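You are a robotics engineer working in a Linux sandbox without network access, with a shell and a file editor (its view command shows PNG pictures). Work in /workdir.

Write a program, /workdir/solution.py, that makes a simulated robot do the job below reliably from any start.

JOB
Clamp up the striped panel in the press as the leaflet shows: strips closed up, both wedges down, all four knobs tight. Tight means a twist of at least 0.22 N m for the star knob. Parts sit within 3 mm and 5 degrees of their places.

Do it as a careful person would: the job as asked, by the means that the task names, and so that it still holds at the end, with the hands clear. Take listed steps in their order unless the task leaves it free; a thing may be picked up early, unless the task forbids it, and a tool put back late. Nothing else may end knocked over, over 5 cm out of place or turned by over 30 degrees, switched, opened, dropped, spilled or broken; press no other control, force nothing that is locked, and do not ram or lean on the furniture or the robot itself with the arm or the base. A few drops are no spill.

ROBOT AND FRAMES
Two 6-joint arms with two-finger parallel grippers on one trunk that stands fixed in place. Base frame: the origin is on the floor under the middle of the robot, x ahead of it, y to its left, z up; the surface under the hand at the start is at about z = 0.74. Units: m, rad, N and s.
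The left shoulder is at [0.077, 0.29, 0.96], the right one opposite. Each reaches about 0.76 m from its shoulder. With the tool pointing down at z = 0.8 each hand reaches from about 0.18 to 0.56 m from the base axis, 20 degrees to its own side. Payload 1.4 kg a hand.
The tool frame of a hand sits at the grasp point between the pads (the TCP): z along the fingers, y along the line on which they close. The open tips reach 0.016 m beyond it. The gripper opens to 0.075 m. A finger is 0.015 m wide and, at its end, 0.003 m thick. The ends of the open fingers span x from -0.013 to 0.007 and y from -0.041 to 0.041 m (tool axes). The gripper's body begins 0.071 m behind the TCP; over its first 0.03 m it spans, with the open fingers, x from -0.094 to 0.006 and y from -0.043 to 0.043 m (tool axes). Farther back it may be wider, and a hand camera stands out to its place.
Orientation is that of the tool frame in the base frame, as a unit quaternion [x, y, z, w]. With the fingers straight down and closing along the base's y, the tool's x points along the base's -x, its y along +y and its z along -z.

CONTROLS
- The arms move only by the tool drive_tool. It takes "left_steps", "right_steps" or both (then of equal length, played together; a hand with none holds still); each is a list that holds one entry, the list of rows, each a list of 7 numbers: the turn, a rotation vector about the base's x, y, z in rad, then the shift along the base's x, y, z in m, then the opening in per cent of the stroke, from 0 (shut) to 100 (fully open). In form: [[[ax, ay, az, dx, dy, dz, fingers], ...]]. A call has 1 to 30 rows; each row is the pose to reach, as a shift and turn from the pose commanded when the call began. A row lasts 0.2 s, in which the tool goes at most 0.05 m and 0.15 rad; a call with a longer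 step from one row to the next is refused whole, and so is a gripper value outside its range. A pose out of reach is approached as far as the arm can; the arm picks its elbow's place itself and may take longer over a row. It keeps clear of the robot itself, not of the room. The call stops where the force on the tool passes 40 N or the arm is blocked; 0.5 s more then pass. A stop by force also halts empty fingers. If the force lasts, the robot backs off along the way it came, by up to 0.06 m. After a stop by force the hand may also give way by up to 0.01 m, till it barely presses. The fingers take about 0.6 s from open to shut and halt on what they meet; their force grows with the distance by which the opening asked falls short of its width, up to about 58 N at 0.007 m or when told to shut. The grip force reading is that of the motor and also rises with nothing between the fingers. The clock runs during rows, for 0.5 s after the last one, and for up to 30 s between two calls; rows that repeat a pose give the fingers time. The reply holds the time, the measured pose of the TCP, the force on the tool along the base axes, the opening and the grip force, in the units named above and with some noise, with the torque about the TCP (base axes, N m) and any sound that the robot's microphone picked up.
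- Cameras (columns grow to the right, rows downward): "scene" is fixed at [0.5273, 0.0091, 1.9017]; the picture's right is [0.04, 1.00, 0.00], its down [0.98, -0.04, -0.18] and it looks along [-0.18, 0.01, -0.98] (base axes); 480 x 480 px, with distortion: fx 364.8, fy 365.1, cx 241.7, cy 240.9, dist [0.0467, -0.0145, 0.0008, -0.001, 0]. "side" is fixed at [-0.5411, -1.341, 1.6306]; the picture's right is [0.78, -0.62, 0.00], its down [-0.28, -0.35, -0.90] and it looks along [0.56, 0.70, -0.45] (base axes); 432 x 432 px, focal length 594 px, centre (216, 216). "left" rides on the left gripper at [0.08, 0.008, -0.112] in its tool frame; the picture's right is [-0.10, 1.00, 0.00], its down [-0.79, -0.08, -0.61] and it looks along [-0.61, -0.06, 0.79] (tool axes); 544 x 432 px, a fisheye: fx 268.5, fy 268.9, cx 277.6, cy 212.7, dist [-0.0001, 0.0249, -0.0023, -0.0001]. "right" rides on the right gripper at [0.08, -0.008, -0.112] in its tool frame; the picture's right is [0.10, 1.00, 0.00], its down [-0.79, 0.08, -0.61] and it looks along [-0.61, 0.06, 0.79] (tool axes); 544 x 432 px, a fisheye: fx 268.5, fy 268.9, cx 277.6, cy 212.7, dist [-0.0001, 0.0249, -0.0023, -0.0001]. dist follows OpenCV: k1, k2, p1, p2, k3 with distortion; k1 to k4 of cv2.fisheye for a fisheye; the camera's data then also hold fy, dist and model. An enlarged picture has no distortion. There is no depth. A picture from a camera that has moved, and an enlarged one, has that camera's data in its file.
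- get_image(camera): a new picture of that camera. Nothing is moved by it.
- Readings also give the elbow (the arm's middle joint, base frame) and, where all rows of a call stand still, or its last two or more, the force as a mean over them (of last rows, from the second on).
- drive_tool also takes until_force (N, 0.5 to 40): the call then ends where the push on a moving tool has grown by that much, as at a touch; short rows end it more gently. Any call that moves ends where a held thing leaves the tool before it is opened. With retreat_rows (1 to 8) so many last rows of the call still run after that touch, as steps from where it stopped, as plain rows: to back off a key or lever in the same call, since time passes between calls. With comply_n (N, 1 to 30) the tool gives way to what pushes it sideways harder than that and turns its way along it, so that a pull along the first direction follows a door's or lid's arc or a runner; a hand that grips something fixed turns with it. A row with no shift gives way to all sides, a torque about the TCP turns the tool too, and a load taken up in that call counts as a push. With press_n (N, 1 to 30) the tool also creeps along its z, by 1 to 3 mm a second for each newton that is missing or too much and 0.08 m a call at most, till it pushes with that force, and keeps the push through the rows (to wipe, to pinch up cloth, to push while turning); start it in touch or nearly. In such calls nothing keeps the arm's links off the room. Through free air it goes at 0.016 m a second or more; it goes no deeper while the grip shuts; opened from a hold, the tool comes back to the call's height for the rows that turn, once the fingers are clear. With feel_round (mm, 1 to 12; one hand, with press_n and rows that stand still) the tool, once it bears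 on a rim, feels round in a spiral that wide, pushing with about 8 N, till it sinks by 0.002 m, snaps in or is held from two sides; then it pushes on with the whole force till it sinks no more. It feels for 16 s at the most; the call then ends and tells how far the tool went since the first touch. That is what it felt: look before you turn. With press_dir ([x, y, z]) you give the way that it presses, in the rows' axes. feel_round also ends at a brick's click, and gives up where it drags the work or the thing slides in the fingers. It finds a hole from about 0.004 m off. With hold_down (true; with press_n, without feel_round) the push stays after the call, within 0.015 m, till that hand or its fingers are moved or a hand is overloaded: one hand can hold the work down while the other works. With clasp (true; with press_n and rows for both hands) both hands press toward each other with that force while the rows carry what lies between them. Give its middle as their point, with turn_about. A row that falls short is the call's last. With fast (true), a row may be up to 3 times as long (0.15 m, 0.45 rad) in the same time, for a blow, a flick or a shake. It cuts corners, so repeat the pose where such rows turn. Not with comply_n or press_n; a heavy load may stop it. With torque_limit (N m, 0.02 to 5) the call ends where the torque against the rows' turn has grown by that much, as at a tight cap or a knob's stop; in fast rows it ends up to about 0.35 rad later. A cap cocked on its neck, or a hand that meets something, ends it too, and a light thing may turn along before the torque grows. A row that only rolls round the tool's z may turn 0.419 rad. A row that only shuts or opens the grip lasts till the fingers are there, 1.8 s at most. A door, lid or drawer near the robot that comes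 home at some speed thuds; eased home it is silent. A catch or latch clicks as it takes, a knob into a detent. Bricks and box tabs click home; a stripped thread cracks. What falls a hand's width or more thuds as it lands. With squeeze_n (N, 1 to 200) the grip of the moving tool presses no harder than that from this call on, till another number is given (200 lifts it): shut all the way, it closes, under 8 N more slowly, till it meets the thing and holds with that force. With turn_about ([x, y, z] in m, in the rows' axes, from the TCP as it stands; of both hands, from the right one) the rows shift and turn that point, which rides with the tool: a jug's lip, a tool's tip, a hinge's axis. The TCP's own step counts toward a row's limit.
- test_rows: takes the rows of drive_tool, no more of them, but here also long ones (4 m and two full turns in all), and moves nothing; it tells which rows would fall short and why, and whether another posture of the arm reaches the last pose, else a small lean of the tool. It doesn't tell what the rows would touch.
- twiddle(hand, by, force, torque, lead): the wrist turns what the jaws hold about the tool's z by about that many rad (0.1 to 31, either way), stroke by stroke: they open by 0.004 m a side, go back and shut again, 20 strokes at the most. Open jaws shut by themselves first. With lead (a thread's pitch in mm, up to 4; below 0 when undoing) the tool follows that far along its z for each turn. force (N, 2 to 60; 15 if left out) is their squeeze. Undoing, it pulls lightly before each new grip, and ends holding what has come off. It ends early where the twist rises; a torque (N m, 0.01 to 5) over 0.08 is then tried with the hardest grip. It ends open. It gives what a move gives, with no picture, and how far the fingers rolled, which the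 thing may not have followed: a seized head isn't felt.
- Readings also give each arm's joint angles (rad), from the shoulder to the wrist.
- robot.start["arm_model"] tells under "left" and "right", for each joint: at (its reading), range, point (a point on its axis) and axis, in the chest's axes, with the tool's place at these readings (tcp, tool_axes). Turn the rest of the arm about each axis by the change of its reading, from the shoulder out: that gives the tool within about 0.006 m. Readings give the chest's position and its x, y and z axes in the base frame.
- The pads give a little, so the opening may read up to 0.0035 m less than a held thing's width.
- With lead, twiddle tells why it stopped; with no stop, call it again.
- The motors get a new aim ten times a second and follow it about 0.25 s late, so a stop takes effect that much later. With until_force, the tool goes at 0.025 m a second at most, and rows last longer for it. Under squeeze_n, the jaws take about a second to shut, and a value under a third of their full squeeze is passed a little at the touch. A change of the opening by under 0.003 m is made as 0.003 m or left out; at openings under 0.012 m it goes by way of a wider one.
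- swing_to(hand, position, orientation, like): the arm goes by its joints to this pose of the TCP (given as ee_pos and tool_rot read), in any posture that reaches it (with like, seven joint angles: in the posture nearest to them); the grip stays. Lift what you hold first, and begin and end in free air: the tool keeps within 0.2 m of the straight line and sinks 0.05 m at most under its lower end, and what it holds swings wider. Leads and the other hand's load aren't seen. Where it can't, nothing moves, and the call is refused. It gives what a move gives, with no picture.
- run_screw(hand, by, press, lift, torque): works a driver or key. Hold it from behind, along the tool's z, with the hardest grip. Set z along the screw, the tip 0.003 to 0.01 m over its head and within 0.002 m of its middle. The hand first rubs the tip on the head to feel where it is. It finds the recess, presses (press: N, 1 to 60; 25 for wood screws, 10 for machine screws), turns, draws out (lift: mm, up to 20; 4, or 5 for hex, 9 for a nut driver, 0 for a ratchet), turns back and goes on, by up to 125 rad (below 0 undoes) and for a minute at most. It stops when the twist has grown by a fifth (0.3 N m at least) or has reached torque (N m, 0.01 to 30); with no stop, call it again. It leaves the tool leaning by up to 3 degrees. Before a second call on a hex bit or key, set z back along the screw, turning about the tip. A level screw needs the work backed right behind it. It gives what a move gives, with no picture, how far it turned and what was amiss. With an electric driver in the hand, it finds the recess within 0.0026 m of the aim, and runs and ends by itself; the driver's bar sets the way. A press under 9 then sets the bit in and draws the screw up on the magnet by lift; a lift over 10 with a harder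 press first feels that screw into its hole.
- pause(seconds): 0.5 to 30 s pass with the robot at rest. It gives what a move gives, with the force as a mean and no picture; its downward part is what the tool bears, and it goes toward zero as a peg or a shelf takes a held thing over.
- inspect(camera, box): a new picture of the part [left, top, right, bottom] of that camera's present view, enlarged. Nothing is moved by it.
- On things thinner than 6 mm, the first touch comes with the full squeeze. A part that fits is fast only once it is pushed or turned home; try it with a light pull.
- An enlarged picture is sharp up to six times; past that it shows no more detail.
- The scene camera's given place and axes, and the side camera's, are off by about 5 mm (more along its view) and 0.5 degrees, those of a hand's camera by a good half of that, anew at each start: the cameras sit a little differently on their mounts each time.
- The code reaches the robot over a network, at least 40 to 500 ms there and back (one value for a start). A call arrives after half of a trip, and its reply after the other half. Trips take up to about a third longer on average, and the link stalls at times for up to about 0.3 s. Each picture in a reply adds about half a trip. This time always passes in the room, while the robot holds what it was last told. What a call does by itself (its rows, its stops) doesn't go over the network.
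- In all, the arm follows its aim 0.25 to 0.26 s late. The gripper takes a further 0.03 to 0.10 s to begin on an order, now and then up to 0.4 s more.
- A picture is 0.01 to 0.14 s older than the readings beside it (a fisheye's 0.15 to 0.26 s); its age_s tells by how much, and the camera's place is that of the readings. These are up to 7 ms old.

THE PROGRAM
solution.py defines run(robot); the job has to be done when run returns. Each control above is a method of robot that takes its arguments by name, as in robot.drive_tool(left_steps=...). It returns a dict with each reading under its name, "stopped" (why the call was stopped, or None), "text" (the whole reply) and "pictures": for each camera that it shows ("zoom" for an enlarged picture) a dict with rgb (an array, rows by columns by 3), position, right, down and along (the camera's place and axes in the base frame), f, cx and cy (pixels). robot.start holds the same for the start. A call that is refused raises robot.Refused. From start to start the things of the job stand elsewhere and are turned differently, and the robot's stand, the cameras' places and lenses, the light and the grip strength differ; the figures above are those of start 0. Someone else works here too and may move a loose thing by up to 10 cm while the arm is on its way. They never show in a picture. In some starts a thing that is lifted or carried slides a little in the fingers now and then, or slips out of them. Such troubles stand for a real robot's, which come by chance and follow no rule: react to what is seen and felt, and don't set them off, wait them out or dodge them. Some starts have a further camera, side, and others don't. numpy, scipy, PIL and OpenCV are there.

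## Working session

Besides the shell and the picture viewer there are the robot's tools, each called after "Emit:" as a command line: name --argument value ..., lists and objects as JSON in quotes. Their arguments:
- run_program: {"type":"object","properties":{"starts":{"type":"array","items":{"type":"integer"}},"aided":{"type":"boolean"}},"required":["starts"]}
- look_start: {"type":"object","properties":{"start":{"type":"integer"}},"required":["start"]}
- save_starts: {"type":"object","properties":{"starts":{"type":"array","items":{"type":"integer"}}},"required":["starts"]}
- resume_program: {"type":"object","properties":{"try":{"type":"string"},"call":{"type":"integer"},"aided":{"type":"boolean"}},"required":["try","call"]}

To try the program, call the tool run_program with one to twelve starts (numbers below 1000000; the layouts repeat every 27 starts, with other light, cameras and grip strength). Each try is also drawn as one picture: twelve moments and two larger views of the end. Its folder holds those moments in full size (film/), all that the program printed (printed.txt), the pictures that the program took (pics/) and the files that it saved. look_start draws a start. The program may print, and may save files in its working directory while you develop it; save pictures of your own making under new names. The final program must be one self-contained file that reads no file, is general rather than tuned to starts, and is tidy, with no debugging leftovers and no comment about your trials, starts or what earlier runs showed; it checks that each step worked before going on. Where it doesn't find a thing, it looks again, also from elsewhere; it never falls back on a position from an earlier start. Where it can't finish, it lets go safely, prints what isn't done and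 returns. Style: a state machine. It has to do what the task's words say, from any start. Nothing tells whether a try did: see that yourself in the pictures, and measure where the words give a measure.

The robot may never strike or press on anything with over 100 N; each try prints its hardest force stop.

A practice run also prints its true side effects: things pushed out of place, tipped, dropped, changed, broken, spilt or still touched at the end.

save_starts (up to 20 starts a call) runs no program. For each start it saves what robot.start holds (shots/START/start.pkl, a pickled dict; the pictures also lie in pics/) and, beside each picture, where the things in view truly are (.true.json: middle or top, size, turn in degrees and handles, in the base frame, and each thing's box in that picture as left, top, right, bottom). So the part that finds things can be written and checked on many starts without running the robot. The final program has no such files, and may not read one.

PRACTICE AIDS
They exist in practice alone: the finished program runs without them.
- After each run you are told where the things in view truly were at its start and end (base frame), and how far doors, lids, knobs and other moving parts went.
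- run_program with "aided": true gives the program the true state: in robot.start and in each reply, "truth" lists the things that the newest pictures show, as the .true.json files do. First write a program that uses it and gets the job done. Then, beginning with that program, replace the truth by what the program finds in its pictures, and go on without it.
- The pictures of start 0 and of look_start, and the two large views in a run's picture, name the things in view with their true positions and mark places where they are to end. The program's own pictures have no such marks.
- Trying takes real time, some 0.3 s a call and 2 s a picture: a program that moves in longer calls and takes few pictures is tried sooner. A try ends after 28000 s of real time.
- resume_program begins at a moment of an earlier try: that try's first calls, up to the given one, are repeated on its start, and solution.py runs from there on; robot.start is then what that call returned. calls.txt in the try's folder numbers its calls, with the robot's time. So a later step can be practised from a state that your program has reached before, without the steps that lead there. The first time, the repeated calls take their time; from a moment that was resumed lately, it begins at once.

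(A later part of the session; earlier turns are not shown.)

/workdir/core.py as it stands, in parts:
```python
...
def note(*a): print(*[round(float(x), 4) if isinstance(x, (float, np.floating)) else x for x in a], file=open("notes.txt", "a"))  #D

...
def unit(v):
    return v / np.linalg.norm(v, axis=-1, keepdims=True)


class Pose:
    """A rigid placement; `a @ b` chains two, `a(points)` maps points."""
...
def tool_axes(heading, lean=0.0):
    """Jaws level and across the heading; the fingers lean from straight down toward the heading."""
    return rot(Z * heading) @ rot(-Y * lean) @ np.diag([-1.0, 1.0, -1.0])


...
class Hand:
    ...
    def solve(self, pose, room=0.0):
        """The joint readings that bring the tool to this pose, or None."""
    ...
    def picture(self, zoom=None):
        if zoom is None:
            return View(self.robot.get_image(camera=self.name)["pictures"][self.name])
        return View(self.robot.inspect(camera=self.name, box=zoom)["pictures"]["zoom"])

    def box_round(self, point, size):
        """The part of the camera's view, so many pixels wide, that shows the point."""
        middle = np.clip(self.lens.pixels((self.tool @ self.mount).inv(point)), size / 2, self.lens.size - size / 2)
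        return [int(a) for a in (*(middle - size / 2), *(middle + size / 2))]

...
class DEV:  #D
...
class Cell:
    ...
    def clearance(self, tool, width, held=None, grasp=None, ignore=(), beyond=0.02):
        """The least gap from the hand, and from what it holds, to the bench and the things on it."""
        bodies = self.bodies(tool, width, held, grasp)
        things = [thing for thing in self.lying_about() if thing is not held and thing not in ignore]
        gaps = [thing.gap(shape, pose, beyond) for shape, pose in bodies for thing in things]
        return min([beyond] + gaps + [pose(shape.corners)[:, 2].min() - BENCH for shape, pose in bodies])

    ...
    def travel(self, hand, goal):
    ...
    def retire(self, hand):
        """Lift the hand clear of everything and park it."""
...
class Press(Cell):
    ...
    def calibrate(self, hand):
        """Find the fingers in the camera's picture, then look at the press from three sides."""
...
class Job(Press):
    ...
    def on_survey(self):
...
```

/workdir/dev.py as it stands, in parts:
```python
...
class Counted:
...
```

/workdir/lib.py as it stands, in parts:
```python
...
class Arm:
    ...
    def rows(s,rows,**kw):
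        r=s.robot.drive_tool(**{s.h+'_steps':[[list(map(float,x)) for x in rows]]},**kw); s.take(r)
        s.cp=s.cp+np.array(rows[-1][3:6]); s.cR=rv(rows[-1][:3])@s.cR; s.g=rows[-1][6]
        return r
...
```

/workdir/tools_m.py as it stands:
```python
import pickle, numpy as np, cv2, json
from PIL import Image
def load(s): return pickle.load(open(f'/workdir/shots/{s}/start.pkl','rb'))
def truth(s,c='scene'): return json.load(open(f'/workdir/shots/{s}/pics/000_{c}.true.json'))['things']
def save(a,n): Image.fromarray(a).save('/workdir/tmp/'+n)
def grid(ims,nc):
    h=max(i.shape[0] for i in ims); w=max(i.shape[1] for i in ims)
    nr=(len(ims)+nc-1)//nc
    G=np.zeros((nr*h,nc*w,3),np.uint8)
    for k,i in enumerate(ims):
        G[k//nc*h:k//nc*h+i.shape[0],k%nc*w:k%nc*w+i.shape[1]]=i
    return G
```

```bash
cd /workdir && grep "^STATE\|TROUBLE\|^SURVEY\|^MISSING" runs/061_start421/notes.txt | cut -c1-150 | head -90
```

```text
STATE SURVEY 0 0.0
SURVEY [('press', 0), ('leaflet', 0), ('bar', 2.0), ('narrow ash', 2.0), ('bar', 1.9), ('narrow ash', 1.9), ('narrow walnut', 1.9), ('wide ash', 1.8),
MISSING [] 
STATE CALIBRATE 11 2.7
STATE CALIBRATE 17 31.1
STATE LAY_STRIP 31 60.3
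STATE CLOSE_STRIP 60 107.3
STATE LAY_STRIP 78 139.2
STATE CLOSE_STRIP 99 176.8
STATE LAY_STRIP 114 205.4
TROUBLE a narrow ash has been moved
STATE RECOVER 117 210.0
STATE SURVEY 121 212.8
SURVEY [('press', 0), ('leaflet', 0), ('bar', 2.0), ('bar', 1.9), ('narrow ash', 1.9), ('narrow walnut', 1.9), ('narrow ash', 1.8), ('wide walnut', 1.
MISSING [] 
STATE LAY_STRIP 134 220.7
TROUBLE the right arm stopped: stopped in row 7 (right hand): the held thing left the tool; the commanded pose is now the measured one
STATE RECOVER 145 253.3
STATE SURVEY 147 253.3
SURVEY [('press', 0), ('leaflet', 0), ('bar', 2.0), ('bar', 1.9), ('narrow walnut', 1.8), ('narrow ash', 1.8), ('wide walnut', 1.8), ('narrow ash', 1.
MISSING [] 
STATE LAY_STRIP 158 258.8
STATE CLOSE_STRIP 177 304.2
STATE LAY_STRIP 188 319.4
STATE CLOSE_STRIP 206 345.6
STATE LAY_STRIP 217 360.0
STATE CLOSE_STRIP 237 395.8
STATE LAY_STRIP 251 420.5
STATE CLOSE_STRIP 273 461.7
STATE LAY_STRIP 292 493.3
TROUBLE the left arm stopped: stopped in row 4 (left hand): the held thing left the tool; the commanded pose is now the measured one
STATE RECOVER 308 521.5
STATE SURVEY 311 522.6
SURVEY [('press', 0), ('leaflet', 0), ('bar', 1.9), ('bar', 1.9), ('wide ash', 1.6), ('knob', 1.6), ('knob', 1.6), ('knob', 1.6), ('wedge', 1.8), ('we
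MISSING [] 
STATE LAY_STRIP 324 530.2
STATE CLOSE_STRIP 346 581.7
STATE SET_WEDGE 361 610.1
STATE SET_WEDGE 411 673.1
STATE DRIVE_WEDGES 488 779.1
STATE SET_BAR 489 779.1
TROUBLE the right arm stopped: stopped in row 3 (right hand): the held thing left the tool; the commanded pose is now the measured one
STATE RECOVER 500 799.6
STATE SURVEY 502 799.6
SURVEY [('press', 0), ('leaflet', 0), ('bar', 1.9), ('bar', 1.8), ('knob', 1.6), ('knob', 1.6), ('knob', 1.6), ('knob', 1.3), ('stranger', 0), ('stran
MISSING [] 
STATE SET_BAR 513 805.3
TROUBLE the right arm stopped: stopped in row 3 (right hand): the held thing left the tool; the commanded pose is now the measured one
STATE RECOVER 521 834.0
STATE SURVEY 523 834.0
SURVEY [('press', 0), ('leaflet', 0), ('bar', 1.8), ('bar', 1.8), ('knob', 1.7), ('knob', 1.6), ('knob', 1.6), ('knob', 1.3), ('stranger', 0), ('stran
MISSING [] 
STATE SET_BAR 534 839.6
STATE SET_BAR 557 880.4
STATE START_KNOB 582 912.0
STATE START_KNOB 606 939.2
STATE START_KNOB 659 1000.3
STATE START_KNOB 683 1027.2
STATE RUN_DOWN 742 1096.0
STATE RUN_DOWN 813 1293.5
STATE RUN_DOWN 882 1489.3
STATE RUN_DOWN 1467 2299.3
STATE TIGHTEN 1590 2577.8
STATE TIGHTEN 1637 2652.6
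STATE TIGHTEN 1759 2812.2
STATE TIGHTEN 1791 2870.1
STATE TIGHTEN 1827 2930.8
STATE TIGHTEN 1846 2956.4
STATE TIGHTEN 1884 3001.6
STATE TIGHTEN 1900 3027.6
STATE CHECK 1916 3051.8
```

```bash
cd /workdir && sed -n 30,80p tmp/lf.py; cd tmp && timeout 300 python lf.py; cd ..; grep -h "TRUTH" runs/05[589]_start*/notes.txt runs/061_start*/notes.txt | tail -n 1 | cut -c1-400; cat src/e_dev.py; sed -n 1,200p tmp/main_dev.py | cut -c1-200
```

```text
        uv=pr(v[:11],pts(v)); t=unit(pr(v[:11],pts(v)+1e-4*T)-uv); n=np.c_[-t[:,1],t[:,0]]
        s=np.arange(-reach-5,reach+5.01,.25); G=np.float32(uv[:,None]+s[:,None]*n[:,None])
        p=cv2.remap(g,G[...,0],G[...,1],cv2.INTER_CUBIC); r=np.minimum(p[:,:-40],p[:,40:])-p[:,20:-20]
        ok=(r.max(1)>.08)&np.all((uv>10)&(uv<len(g)-10),1); tgt=uv+n*s[20:-20][r.argmax(1)][:,None]
        f=lambda v:np.r_[((pr(v[:11],pts(v))-tgt)*n).sum(1)[ok],v[[11,12,14,15]]*PRI,v[[13,16]]*.01]
        res=least_squares(f,v,loss='cauchy',f_scale=1.0,x_scale=np.r_[np.abs(m)+1,np.ones(6)]); v=res.x
    print('wedges dx dy z',v[11:14]+[0,0,22.5],v[14:]+[0,0,22.5],'rms',np.median(np.abs(res.fun)),[int((ok&(I==i)).sum()) for i in W])
    im=np.uint8(np.clip(255*(img/255.)**.6*1.15,0,255)).copy()
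    for u in pr(v[:11],pts(v)): cv2.circle(im,(int(u[0]+.5),int(u[1]+.5)),1,(0,0,255),-1)
    cv2.imwrite(out,im)
def load(n): return cv2.resize(cv2.imread(f'/workdir/runs/037_start2/pics/{n}_zoom.png')[::-1,::-1],None,fx=2.2,fy=2.2,interpolation=cv2.INTER_CUBIC)
D=[((-.136,-.142,0),(390,1131)),((-.136,-.142,.012),(400,1086)),((.136,-.142,.012),(1086,385)),((.136,-.142,0),(1079,428)),((.1345,-.136,.047),(1082,268)),((.1085,-.136,.047),(1020,331)),
((-.084,-.136,.041),(545,829)),((-.084,-.121,.041),(498,790)),((-.084,-.136,.012),(519,929)),((-.084,-.121,.012),(469,888)),((-.1343,-.118,.047),(366,887)),((-.1343,-.082,.047),(260,798)),((-.1085,-.118,.047),(429,824)),((-.1085,-.082,.047),(323,736)),((-.1343,-.118,.012),(331,1012)),((.1085,-.12,.05),(966,288)),((-.0835,-.12,.05),(501,755)),((-.136,-.068,.07),(236,688)),((-.136,-.042,.07),(167,630))]
for PRI in (30,.1):
    fit(load('024'),[d[0] for d in D],[d[1] for d in D],True,'/workdir/tmp/a.jpg')
    import json
    j=[json.load(open(f'/workdir/runs/037_start2/pics/{n}_zoom.json')) for n in ('024','023')]
    def conv(u):
        a=543-((np.array(u,float)+.5)/2.2-.5); R=[np.array([k['right'],k['down'],k['along']]) for k in j]
        d=R[1]@R[0].T@np.r_[(a-[j[0]['cx'],j[0]['cy']])/j[0]['f'],1]; b=d[:2]/d[2]*j[1]['f']+[j[1]['cx'],j[1]['cy']]
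        return (543-b+.5)*2.2-.5
    fit(load('023'),[d[0] for d in D],[conv(d[1]) for d in D],True,'/workdir/tmp/b.jpg')
eye [-9.77 -4.85 10.79]
wedges dx dy z [-0.    0.78 22.51] [ 0.   0.  22.5] rms 1.0141395634833454 [101, 0]
eye [-9.77 -4.85 10.79]
wedges dx dy z [-0.    0.78 22.39] [-0.    1.37 22.16] rms 0.9994276407564524 [102, 79]
eye [-9.77 -4.85 10.79]
wedges dx dy z [ 3.5   2.39 18.6 ] [ 0.   0.  22.5] rms 1.0161926189396484 [101, 0]
eye [-9.77 -4.85 10.79]
wedges dx dy z [ 7.06  4.   14.54] [ 4.45 -2.8  17.38] rms 0.999092903286217 [102, 33]
TRUTH  ba[1,-55,60] ba[1,55,60] kn[121,55,81] kn[121,-55,81] kn[-121,55,81] kn[-121,-55,81] st[90,0,41] st[62,1,41] st[39,1,41] st[12,-1,41] st[-15,0,41] st[-38,1,41] st[-66,0,41] we[-98,99,45] we[-98,-99,43]
class DEV:  #D
    n = 0  #D
    hook = staticmethod(lambda job, state: None)  #D
    @staticmethod  #D
    def show(m):  #D
        import dev  #D
        DEV.n += 1; note("  pic", DEV.n)  #D
        cv2.imwrite(f"m{DEV.n:03d}.jpg", dev.grid([dev.draw(m, k, 1.5) for k in range(len(m.views))], len(m.views))[..., ::-1], [1, 85])  #D
import sys; sys.path.insert(0,'/workdir/frozen'); import core; sys.path.insert(0,'/workdir')
from dev import *
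def run(robot):
    f='/workdir/tmp/resume.txt'; DEV.halt=open('/workdir/tmp/halt.txt').read().split(); DEV.report=['DRIVE_WEDGES','SET_BAR','CHECK']
    with suppress(Halt):
        if os.path.exists(f):
            path,*state=open(f).read().split(); os.remove(f); job=restore(robot,path); job.troubles=[]
            job.run(State[state[0]] if state else next(iter(job.steps_left())))
        else: Job(Counted(robot)).run()
```

View /workdir/tmp/l23.png

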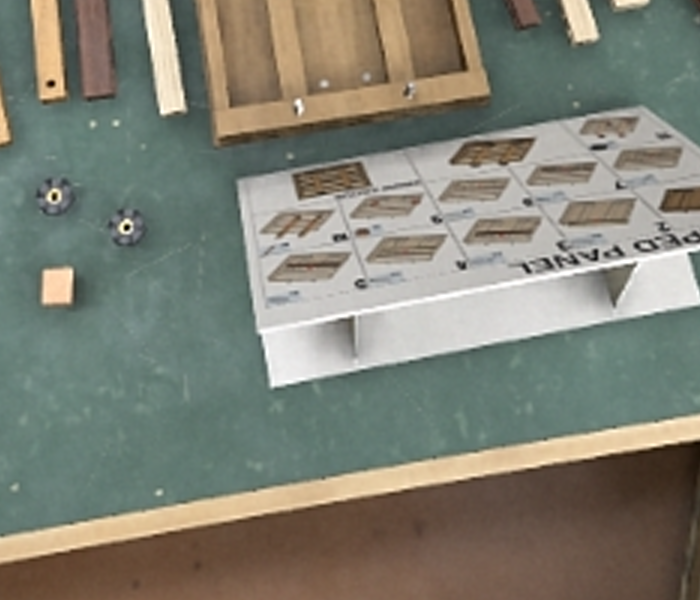

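View /workdir/tmp/a.jpg

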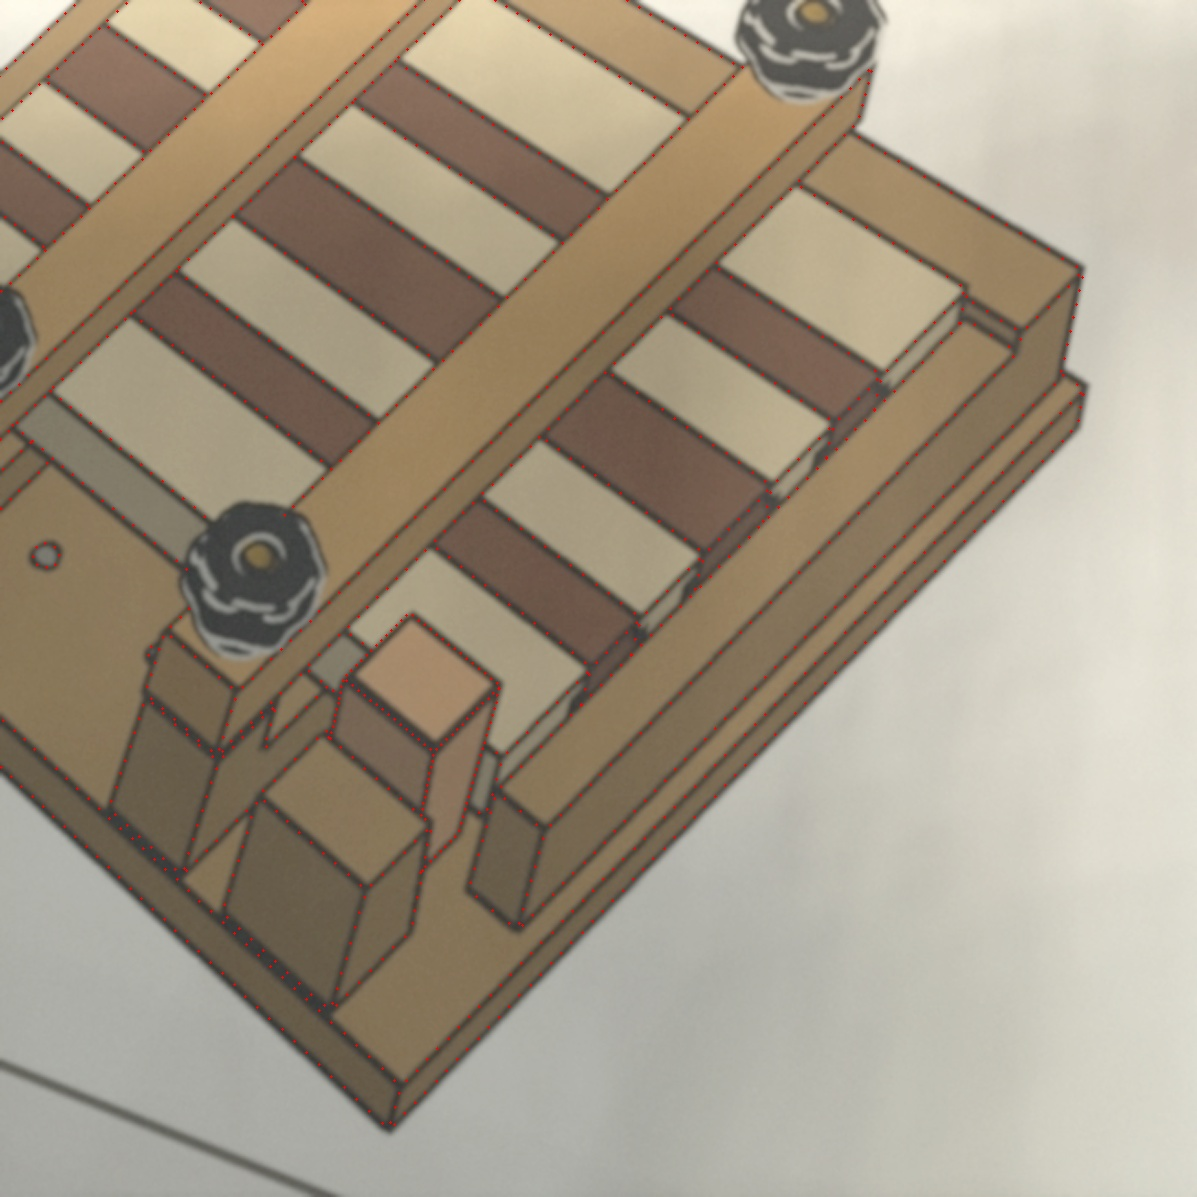

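```bash
cd /workdir && python - <<'E'
import glob,re,collections
C=collections.Counter(); rows=[]
for f in sorted(glob.glob('runs/0[3-6]*_start*/notes.txt')):
    t=open(f).read()
    T=[l for l in t.splitlines() if l.startswith('TRUTH')]
    if not T: continue
    w=re.findall(r'we\[(-?\d+),(-?\d+),(-?\d+)\]',T[-1])
    w=[tuple(map(int,a)) for a in w]
    if len(w)==2 and all(abs(a[0]+98)<4 and abs(abs(a[1])-100)<6 for a in w):
        rows.append((f[5:8],[a[2] for a in w]))
R=collections.defaultdict(list)
for r,z in rows: R[r]+=z
for r,z in R.items(): print(r,sorted(collections.Counter(z).items()))
E
grep -h "  tap\|wedge in\|SITS wedge\|^TRUTH" runs/061_start421/notes.txt runs/061_start414/notes.txt runs/061_start413/notes.txt | sed 's/ba\[.*st\[-6/ st[-6/' | cut -c1-200
```

```text
040 [(42, 1), (43, 1)]
043 [(42, 1), (43, 1)]
045 [(44, 1), (45, 1)]
046 [(44, 2), (45, 2)]
047 [(42, 1), (43, 2), (44, 2), (45, 1)]
048 [(42, 1), (43, 1), (44, 8), (45, 2)]
049 [(42, 1), (43, 2), (44, 1)]
050 [(42, 4), (43, 6), (44, 1), (46, 1)]
052 [(42, 9), (43, 2), (44, 5), (45, 2)]
055 [(42, 1), (43, 7), (44, 7), (45, 3)]
058 [(42, 3), (43, 6), (44, 9), (45, 4)]
059 [(43, 7), (44, 11), (45, 2)]
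061 [(42, 4), (43, 8), (44, 10), (45, 2)]
  wedge in [-100.93 -100.53   40.43]
SITS wedge [-0.2, -0.6, 0.0, -5.6, -0.2, -0.7]
SITS wedge [-0.2, -0.6, 0.0, -5.6, -0.2, -0.7]
  wedge in [-100.05  101.08   40.75]
SITS wedge [0.0, 1.9, 0.0, -16.5, 0.2, 0.4]
SITS wedge [-0.3, -0.2, -0.0, 5.4, -1.6, -1.7]
SITS wedge [-0.3, -0.2, -0.0, 5.4, -1.6, -1.7]
TRUTH  st[90,0,41] st[62,0,41] st[39,0,41] st[12,0,41] st[-15,1,41] st[-38,1,41] st[-66,1,41] we[-97,100,41] we[-98,-101,44]
TRUTH  st[90,0,41] st[62,0,41] st[39,0,41] st[12,0,41] st[-15,1,41] st[-38,1,41] st[-66,1,41] we[-97,100,41] we[-98,-101,44]
TRUTH  st[90,0,41] st[62,0,41] st[39,0,41] st[12,0,41] st[-15,1,41] st[-38,1,41] st[-66,1,41] we[-97,100,41] we[-98,-101,44]
TRUTH  st[90,0,41] st[62,0,41] st[39,0,41] st[12,0,41] st[-15,1,41] st[-38,1,41] st[-66,1,41] we[-97,100,41] we[-98,-101,44]
TRUTH   st[-66,1,41] we[-97,100,41] we[-98,-101,44]
TRUTH   st[-66,1,41] we[-97,100,42] we[-97,-101,43]
SITS wedge [0.1, -1.0, -1.7, 0.7, -0.3, -0.1]
SITS wedge [0.1, 0.2, -2.3, -7.5, -1.1, -0.6]
  wedge in [-100.87  -99.97   37.9 ]
SITS wedge [0.7, 1.4, 0.0, -39.3, 10.3, -0.9]
SITS wedge [-0.1, 0.0, 0.0, -8.2, -0.6, 0.1]
SITS wedge [-0.1, 0.0, 0.0, -8.2, -0.6, 0.1]
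  wedge in [-101.37   99.86   39.39]
SITS wedge [-0.1, 0.2, 0.0, -7.2, -0.4, 0.6]
SITS wedge [-0.1, 0.2, 0.0, -7.2, -0.4, 0.6]
TRUTH  st[89,0,41] st[61,0,41] st[38,1,41] st[11,0,41] st[-16,0,41] st[-39,0,41] st[-67,0,41] we[-99,100,50] we[-99,-100,53]
  tap -1.0 -> 5.6794 [ -99.43 -100.74]
  tap -0.1481 -> 5.1123 [ -99.39 -100.91]
  tap 1.3856 -> 4.6531 [ -99.36 -100.81]
  tap -1.0 -> 2.7289 [ -99.12 -100.89]
  tap -0.1813 -> 4.1956 [ -99.32 -100.93]
  tap 1.0773 -> 1.5909 [ -99.06 -100.47]
  tap 1.4273 -> 0.2486 [ -98.88 -100.55]
  tap -1.0 -> 2.3604 [-98.91  99.68]
  tap -0.2919 -> 2.3059 [-98.99  99.9 ]
  tap 0.4081 -> 2.9604 [-99.38 100.03]
  tap 1.2962 -> 2.575 [-99.37  99.84]
  tap 2.0687 -> 3.2828 [-99.47  99.61]
  tap 3.0535 -> 1.5702 [-99.21  99.54]
  tap 3.7535 -> 0.799 [-99.08  99.44]
TRUTH  st[90,0,41] st[62,0,41] st[39,1,41] st[12,0,41] st[-15,0,41] st[-38,0,41] st[-66,0,41] we[-98,99,43] we[-98,-100,44]
TRUTH   st[-66,0,41] we[-98,99,43] we[-98,-100,44]
TRUTH   st[-66,0,41] we[-98,99,42] we[-98,-100,43]
SITS wedge [-0.3, -0.8, -0.9, 1.5, -5.2, 2.0]
SITS wedge [0.2, -0.4, -2.2, -7.3, -5.1, 1.8]
  wedge in [-100.96  -99.34   40.58]
SITS wedge [0.0, 2.1, 0.0, -24.8, 0.3, 0.8]
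SITS wedge [-0.1, 0.4, 0.0, -16.3, -0.9, -0.5]
SITS wedge [-0.1, 0.4, 0.0, -16.3, -0.9, -0.5]
  wedge in [-100.26  100.35   40.37]
SITS wedge [-0.4, 1.5, 0.0, -54.2, -2.8, -7.5]
SITS wedge [-0.1, 0.4, 0.0, -12.6, -0.2, 0.3]
SITS wedge [-0.1, 0.4, 0.0, -12.6, -0.2, 0.3]
TRUTH  st[89,0,41] st[61,0,41] st[38,0,41] st[11,0,41] st[-16,0,41] st[-39,0,41] st[-67,-1,41] we[-98,100,43] we[-99,-100,54]
  tap -1.0 -> 7.9612 [-100.04 -100.89]
  tap 1.0 -> 6.5302 [ -99.74 -100.68]
  tap 2.9591 -> 4.9501 [ -99.43 -100.57]
  tap -1.0 -> 3.2352 [ -99.06 -100.35]
  tap -0.0294 -> 2.1649 [ -98.88 -100.21]
  tap 0.6706 -> 1.5394 [ -98.79 -100.16]
  tap 1.3706 -> 0.8687 [ -98.69 -100.06]
TRUTH  st[90,0,41] st[62,0,41] st[39,1,41] st[12,0,41] st[-15,0,41] st[-38,0,41] st[-66,-1,41] we[-98,100,43] we[-98,-99,45]
TRUTH   st[-66,-1,41] we[-98,100,43] we[-98,-99,45]
TRUTH   st[-66,-1,41] we[-98,100,42] we[-98,-99,44]
SITS wedge [0.3, -0.0, -2.4, -13.5, -0.9, 0.2]
SITS wedge [-0.3, 0.5, 0.3, -7.8, -8.3, -1.9]
```

```bash
cd /workdir && python - <<'E'
import glob,re,collections
for f in sorted(glob.glob('runs/0[0-4]*_start*/notes.txt')+glob.glob('runs/0[0-4]*_start*/printed.txt')):
    t=open(f).read()
    T=[l for l in t.splitlines() if 'we[' in l]
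    out=[]
    for l in T:
        w=[tuple(map(float,a)) for a in re.findall(r'we\[(-?[\d.]+),(-?[\d.]+),(-?[\d.]+)\]',l)]
        w=[a for a in w if abs(a[0]+98)<6 and abs(abs(a[1])-100)<8]
        if w and (not out or out[-1]!=w): out.append(w)
    if out: print(f[5:18],' '.join('/'.join(f'{a[2]:.0f}' for a in w) for w in out)[:200])
E
grep -n "TRUTH" dev.py | head; grep -n "def report" -A16 dev.py | cut -c1-220
```

```text
040_start3/no 42/43
043_start3/no 42/43
045_start3/no 48/45 45/44
046_start113/ 48/53 45/45
046_start126/ 52/57 44/45 44/44
047_start133/ 44/53 45/44 44/42
047_start140/ 50/56 44/45 43/43
047_start149/ 44/52 44/45
048_start201/ 45/55 45/43 44/42
048_start202/ 47/57 45/45 44/44
048_start206/ 53/52 45/44 45/43
048_start208/ 48/49 44/45 44/44
048_start210/ 47/48 45/46 44/44
048_start211/ 51/55 45/46 44/45
049_start200/ 52/59 44/45 43/44
049_start203/ 44/54 43/44 42/43
51:    note('   TRUTH',t and {k:v for k,v in t.items() if k not in('name','size','box')})
72:    note('TRUTH',tag,' '.join('%s%s'%(t['name'].split()[-1][:2],np.round((t['centre']-o)*1e3).astype(int).tolist()) for t in sorted(T,key=lambda t:(t['name'].split()[-1],-t['centre'][0])) if t['centre'][2]>.77 and abs(t['centre']-o)[:2].max()<.15).replace(', ',','))
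```

```bash
cd /workdir && python - <<'E'
import glob,re
import numpy as np
for f in sorted(glob.glob('runs/05[589]_start*/notes.txt')+glob.glob('runs/061_start*/notes.txt')):
    t=open(f).read()
    T=[l for l in t.splitlines() if l.startswith('TRUTH')]
    seq=[]
    for l in T:
        w=sorted([tuple(map(int,a)) for a in re.findall(r'we\[(-?\d+),(-?\d+),(-?\d+)\]',l)],key=lambda a:a[1])
        if len(w)==2: seq.append(f'{w[0][2]}/{w[1][2]}')
    s=re.findall(r'strip 6 short [-\d.]+ slack \[([^\]]*)\] \[([^\]]*)\]',t)
    print(f[5:17],' '.join(seq[:1]+seq[-2:]),'| last slack',s[-1][0] if s else '', '| taps',t.count('  tap '))
E
```

```text
055_start290 47/52 44/44 43/43 | last slack 2.6  2.68 | taps 12
055_start291 51/55 44/44 43/43 | last slack 3.07 3.01 | taps 10
055_start292 54/51 44/45 43/44 | last slack 2.59 2.42 | taps 10
055_start293 52/47 45/46 44/45 | last slack 2.72 2.78 | taps 6
055_start294 59/58 44/45 43/44 | last slack 3.19 3.09 | taps 19
055_start295 57/48 45/46 44/44 | last slack 3.09 1.92 | taps 8
055_start296 50/50 43/46 43/45 | last slack 2.48 2.09 | taps 12
055_start297 52/51 43/45 42/44 | last slack 3.05 3.15 | taps 16
055_start298  | last slack  | taps 0
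055_start299 57/48 45/46 44/45 | last slack 3.04 1.93 | taps 9
058_start300 55/43 45/43 45/43 | last slack 3.25 1.27 | taps 7
058_start301 44/56 43/43 42/42 | last slack 2.53 2.81 | taps 13
058_start302  | last slack 2.97 2.44 | taps 0
058_start303 52/46 46/45 45/44 | last slack 2.38 1.91 | taps 6
058_start304 54/58 45/46 44/45 | last slack 2.63 3.04 | taps 15
058_start305 43/49 43/44 42/43 | last slack 2.58 2.22 | taps 6
058_start306 48/44 45/44 44/43 | last slack 1.74 1.26 | taps 5
058_start307 50/53 45/45 44/44 | last slack 2.11 2.45 | taps 10
058_start308 51/53 44/45 44/44 | last slack 3.01 2.56 | taps 12
058_start309 53/54 44/45 43/44 | last slack 2.42 2.66 | taps 9
058_start310 52/53 44/46 43/45 | last slack 2.51 2.49 | taps 10
058_start311 52/50 44/45 43/44 | last slack 2.64 2.06 | taps 14
059_start312 52/54 45/45 44/44 | last slack 2.78 2.72 | taps 14
059_start313 54/53 44/45 43/44 | last slack 2.8  2.53 | taps 20
059_start314 44/49 43/45 43/44 | last slack 1.3  1.72 | taps 6
059_start315 53/52 43/46 43/44 | last slack 2.57 2.33 | taps 13
059_start316 52/46 45/44 45/44 | last slack 3.23 1.4  | taps 8
059_start317 55/51 45/44 44/43 | last slack 2.95 2.45 | taps 16
059_start318 48/49 44/45 43/44 | last slack 2.37 2.18 | taps 8
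059_start325 54/52 44/44 44/43 | last slack 2.81 2.87 | taps 9
059_start329 51/50 44/45 44/45 | last slack 2.32 2.14 | taps 10
059_start335 52/49 44/45 43/44 | last slack 2.37 2.32 | taps 10
061_start412 43/46 43/46 43/45 | last slack 2.13 2.46 | taps 0
061_start413 54/43 45/43 44/42 | last slack 3.12 1.19 | taps 7
061_start414 53/50 44/43 43/42 | last slack 2.7  2.18 | taps 14
061_start415 57/56 45/45 44/44 | last slack 3.21 2.94 | taps 18
061_start416 43/54 43/45 42/44 | last slack 2.59 2.47 | taps 7
061_start417 47/51 45/45 44/44 | last slack 2.28 2.57 | taps 5
061_start418 44/44 44/44 44/43 | last slack 1.35 1.49 | taps 0
061_start419 50/53 43/46 43/44 | last slack 2.55 2.4  | taps 13
061_start420 54/49 45/45 44/44 | last slack 3.2  2.43 | taps 11
061_start421 44/41 44/41 43/42 | last slack 1.21 0.72 | taps 0
061_start422 53/52 44/44 43/43 | last slack 2.48 2.55 | taps 13
061_start423 51/48 43/46 43/45 | last slack 2.32 1.76 | taps 9
```

```bash
cd /workdir && ls runs/037_start2/pics/*.png | xargs -n1 basename | tr '\n' ' '; cat runs/037_start2/solution.py | cut -c1-220 | head -50; python - <<'E'
from PIL import Image
import glob
fs=sorted(glob.glob('runs/037_start2/pics/*zoom.png'))[-18:]
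from PIL import ImageDraw
W=Image.new('RGB',(1500,750))
for k,f in enumerate(fs):
    i=Image.open(f).convert('RGB'); i.thumbnail((250,250)); ImageDraw.Draw(i).text((2,2),f[-12:-9],fill='red'); W.paste(i,(250*(k%6),250*(k//6)))
W.save('tmp/a.jpg',quality=85)
E
```

```text
000_left.png 000_right.png 000_scene.png 000_side.png 003_scene.png 004_zoom.png 005_zoom.png 006_zoom.png 007_zoom.png 008_zoom.png 009_zoom.png 010_zoom.png 011_zoom.png 012_zoom.png 016_right.png 018_right.png 021_right.png 023_zoom.png 024_zoom.png 027_zoom.png 028_zoom.png 031_zoom.png 032_zoom.png import sys,re; sys.path.insert(0,'/workdir')
from dev import *
def run(robot):
    job=Job(Counted(robot)); job.on_survey(); h=job.hands[1]; job.calibrate(h)
    L=[t for t in job.things if t.kind=='leaflet'][0]
    for name,y,f in (('fin',0.02,.16),('s9',-.084,.42),('s10',-.165,.42)):
        pt=L.pose((.15*f,y,.268*f))
        opts=[]
        for d in (.17,.19,.22):
          for lean in (.7,.85,1.0,.55):
            for hd in (.3,.15,.45):
              R=tool_axes(hd,lean); view=unit(R@np.array([-.3,0.05,.95]))
              pose=Pose(pt-view*d-R@h.mount.p,R)
              if h.solve(pose,.1) is not None and job.clearance(pose,.075)>.008: opts.append((pose,d,lean))
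        note(name,opts[0][1:])
        job.travel(h,opts[0][0]); time.sleep(.4)
        h.picture(h.box_round(pt,150)); h.picture(h.box_round(pt,100))
    job.retire(h)
```

View /workdir/tmp/a.jpg

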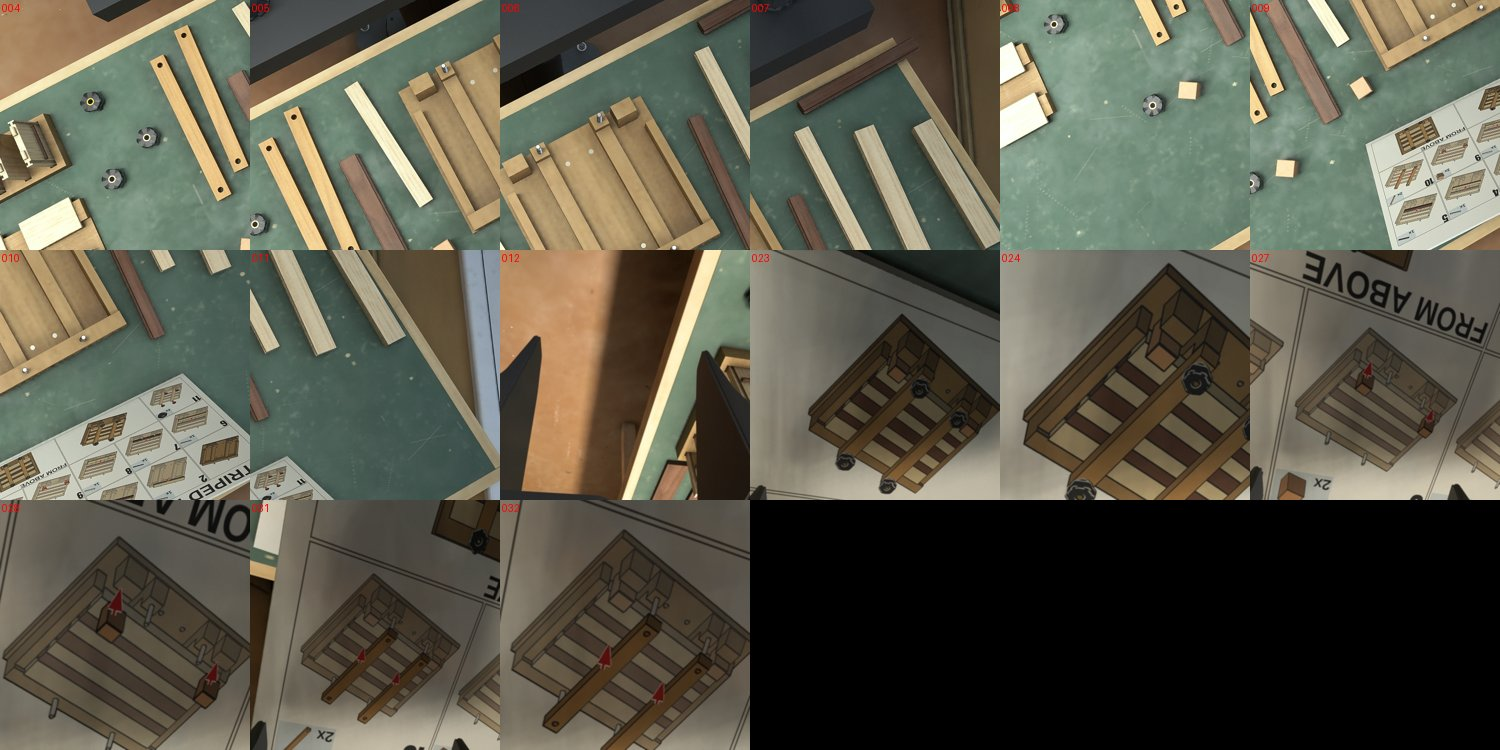

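```bash
cd /workdir && cat > solution.py <<'E'
import sys; sys.path.insert(0,'/workdir/frozen'); import core; sys.path.insert(0,'/workdir')
import time
from dev import *
def run(robot):
    DEV.halt=[]; DEV.report=[]
    job=Job(Counted(robot)); job.on_survey(); h=job.hands[1]; job.calibrate(h)
    L=[t for t in job.things if t.kind=='leaflet'][0]
    for name,y,f in (('above',-0.128,.135),('fin',0.005,.15),('s10',-.165,.42)):
        pt=L.pose((.15*f,y,.268*f))
        opts=[]
        for d in (.17,.19,.22):
          for lean in (.85,.7,1.0,.55):
            for hd in (.3,.15,.45):
              R=tool_axes(hd,lean); view=unit(R@np.array([-.3,0.05,.95]))
              pose=Pose(pt-view*d-R@h.mount.p,R)
              if h.solve(pose,.1) is not None and job.clearance(pose,.075)>.008: opts.append((pose,d,lean))
        note(name,opts[0][1:])
        job.travel(h,opts[0][0]); time.sleep(.4)
        h.picture(h.box_round(pt,190)); h.picture(h.box_round(pt,140))
        for dy in (-.02,.02): h.picture(h.box_round(pt+L.pose.R@np.array([-.006,dy,-.011]),92))
    job.retire(h)
E
```

```text
(no output)
```

Emit:
run_program --starts '[2,8]' --aided true

```text
start 2: the program ran to its end; ended at 68 s after 39 calls; force stops 0; side effects: none; picture: runs/062_start2/film.png
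truly, at the start (base frame, m): wide ash strip middle [0.427, 0.334, 0.749], turned -7.0 degrees; narrow walnut strip middle [0.217, 0.394, 0.749], turned 92.0 degrees; narrow ash strip middle [0.351, -0.216, 0.749], turned 5.0 degrees; wide walnut strip middle [0.46, -0.285, 0.749], turned 1.0 degrees; narrow ash strip middle [0.378, 0.246, 0.749], turned -4.0 degrees; narrow walnut strip middle [0.475, 0.172, 0.749], turned -6.0 degrees; wide ash strip middle [0.468, 0.44, 0.749], turned 178.0 degrees; press wedge middle [0.556, -0.213, 0.763], turned 5.0 degrees; oak clamping bar middle [0.357, -0.341, 0.75], turned -93.0 degrees; press wedge middle [0.613, -0.387, 0.763], turned -123.0 degrees; oak clamping bar middle [0.385, -0.394, 0.75], turned -90.0 degrees; star knob middle [0.402, -0.547, 0.751], turned -29.0 degrees; star knob middle [0.367, -0.466, 0.751], turned 111.0 degrees; star knob middle [0.265, -0.526, 0.751], turned -79.0 degrees; star knob middle [0.607, -0.455, 0.751], turned 117.0 degrees
truly, at the end (base frame, m): wide ash strip middle [0.427, 0.334, 0.749], turned -7.0 degrees; narrow walnut strip middle [0.217, 0.394, 0.749], turned 92.0 degrees; narrow ash strip middle [0.351, -0.216, 0.749], turned 5.0 degrees; wide walnut strip middle [0.46, -0.285, 0.749], turned 1.0 degrees; narrow ash strip middle [0.378, 0.246, 0.749], turned -4.0 degrees; narrow walnut strip middle [0.475, 0.172, 0.749], turned -6.0 degrees; wide ash strip middle [0.468, 0.44, 0.749], turned 178.0 degrees; press wedge middle [0.556, -0.213, 0.763], turned 5.0 degrees; oak clamping bar middle [0.357, -0.341, 0.75], turned -93.0 degrees; press wedge middle [0.613, -0.387, 0.763], turned -123.0 degrees; oak clamping bar middle [0.385, -0.394, 0.75], turned -90.0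 degrees; star knob middle [0.402, -0.547, 0.751], turned -29.0 degrees; star knob middle [0.367, -0.466, 0.751], turned 111.0 degrees; star knob middle [0.265, -0.526, 0.751], turned -79.0 degrees; star knob middle [0.607, -0.455, 0.751], turned 117.0 degrees; model divider middle [0.295, -0.623, 0.8], turned -90.0 degrees

start 8: the program ran to its end; ended at 59 s after 38 calls; force stops 0; side effects: none; picture: runs/062_start8/film.png
truly, at the start (base frame, m): wide ash strip middle [0.387, 0.3, 0.749], turned 5.0 degrees; narrow walnut strip middle [0.389, 0.373, 0.749], turned -4.0 degrees; narrow ash strip middle [0.429, -0.205, 0.749], turned -3.0 degrees; wide walnut strip middle [0.437, -0.277, 0.749], turned 5.0 degrees; narrow ash strip middle [0.415, 0.223, 0.749], turned 2.0 degrees; narrow walnut strip middle [0.607, 0.26, 0.749], turned -83.0 degrees; wide ash strip middle [0.415, 0.435, 0.749], turned 178.0 degrees; press wedge middle [0.605, -0.432, 0.763], turned 128.0 degrees; oak clamping bar middle [0.4, -0.345, 0.75], turned -87.0 degrees; press wedge middle [0.445, -0.543, 0.763], turned 30.0 degrees; oak clamping bar middle [0.419, -0.409, 0.75], turned -87.0 degrees; star knob middle [0.42, -0.479, 0.751], turned 72.0 degrees; star knob middle [0.328, -0.545, 0.751], turned -15.0 degrees; star knob middle [0.623, -0.245, 0.751], turned -80.0 degrees; star knob middle [0.623, -0.316, 0.751], turned 174.0 degrees; model divider middle [0.345, -0.623, 0.8], turned -90.0 degrees
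truly, at the end (base frame, m): wide ash strip middle [0.387, 0.3, 0.749], turned 5.0 degrees; narrow walnut strip middle [0.389, 0.373, 0.749], turned -4.0 degrees; narrow ash strip middle [0.429, -0.205, 0.749], turned -3.0 degrees; wide walnut strip middle [0.437, -0.277, 0.749], turned 5.0 degrees; narrow ash strip middle [0.415, 0.223, 0.749], turned 2.0 degrees; narrow walnut strip middle [0.607, 0.26, 0.749], turned -83.0 degrees; wide ash strip middle [0.415, 0.435, 0.749], turned 178.0 degrees; press wedge middle [0.605, -0.432, 0.763], turned 128.0 degrees; oak clamping bar middle [0.4, -0.345, 0.75], turned -87.0 degrees; press wedge middle [0.445, -0.543, 0.763], turned 30.0 degrees; oak clamping bar middle [0.419, -0.409, 0.75], turned -87.0 degrees; star knob middle [0.42, -0.479, 0.751], turned 72.0 degrees; star knob middle [0.328, -0.545, 0.751], turned -15.0 degrees; star knob middle [0.623, -0.245, 0.751], turned -80.0 degrees; star knob middle [0.623, -0.316, 0.751], turned 174.0 degrees; model divider middle [0.345, -0.623, 0.8], turned -90.0 degrees
```

```bash
cd /workdir && python - <<'E'
from PIL import Image, ImageDraw
import glob, numpy as np
W=Image.new('RGB',(1600,1067))
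fs=sorted(glob.glob('runs/062_start2/pics/*zoom.png'))[-12:]+sorted(glob.glob('runs/062_start8/pics/*zoom.png'))[-12:]
for k,f in enumerate(fs):
    i=Image.open(f).convert('RGB').rotate(180); i=Image.fromarray(np.uint8(255*(np.array(i)/255.)**.65)); i.thumbnail((266,266)); ImageDraw.Draw(i).text((2,2),f[-19:-9],fill='red'); W.paste(i,(266*(k%6),266*(k//6)))
W.save('tmp/a.jpg',quality=85)
E
```

```text
(no output)
```

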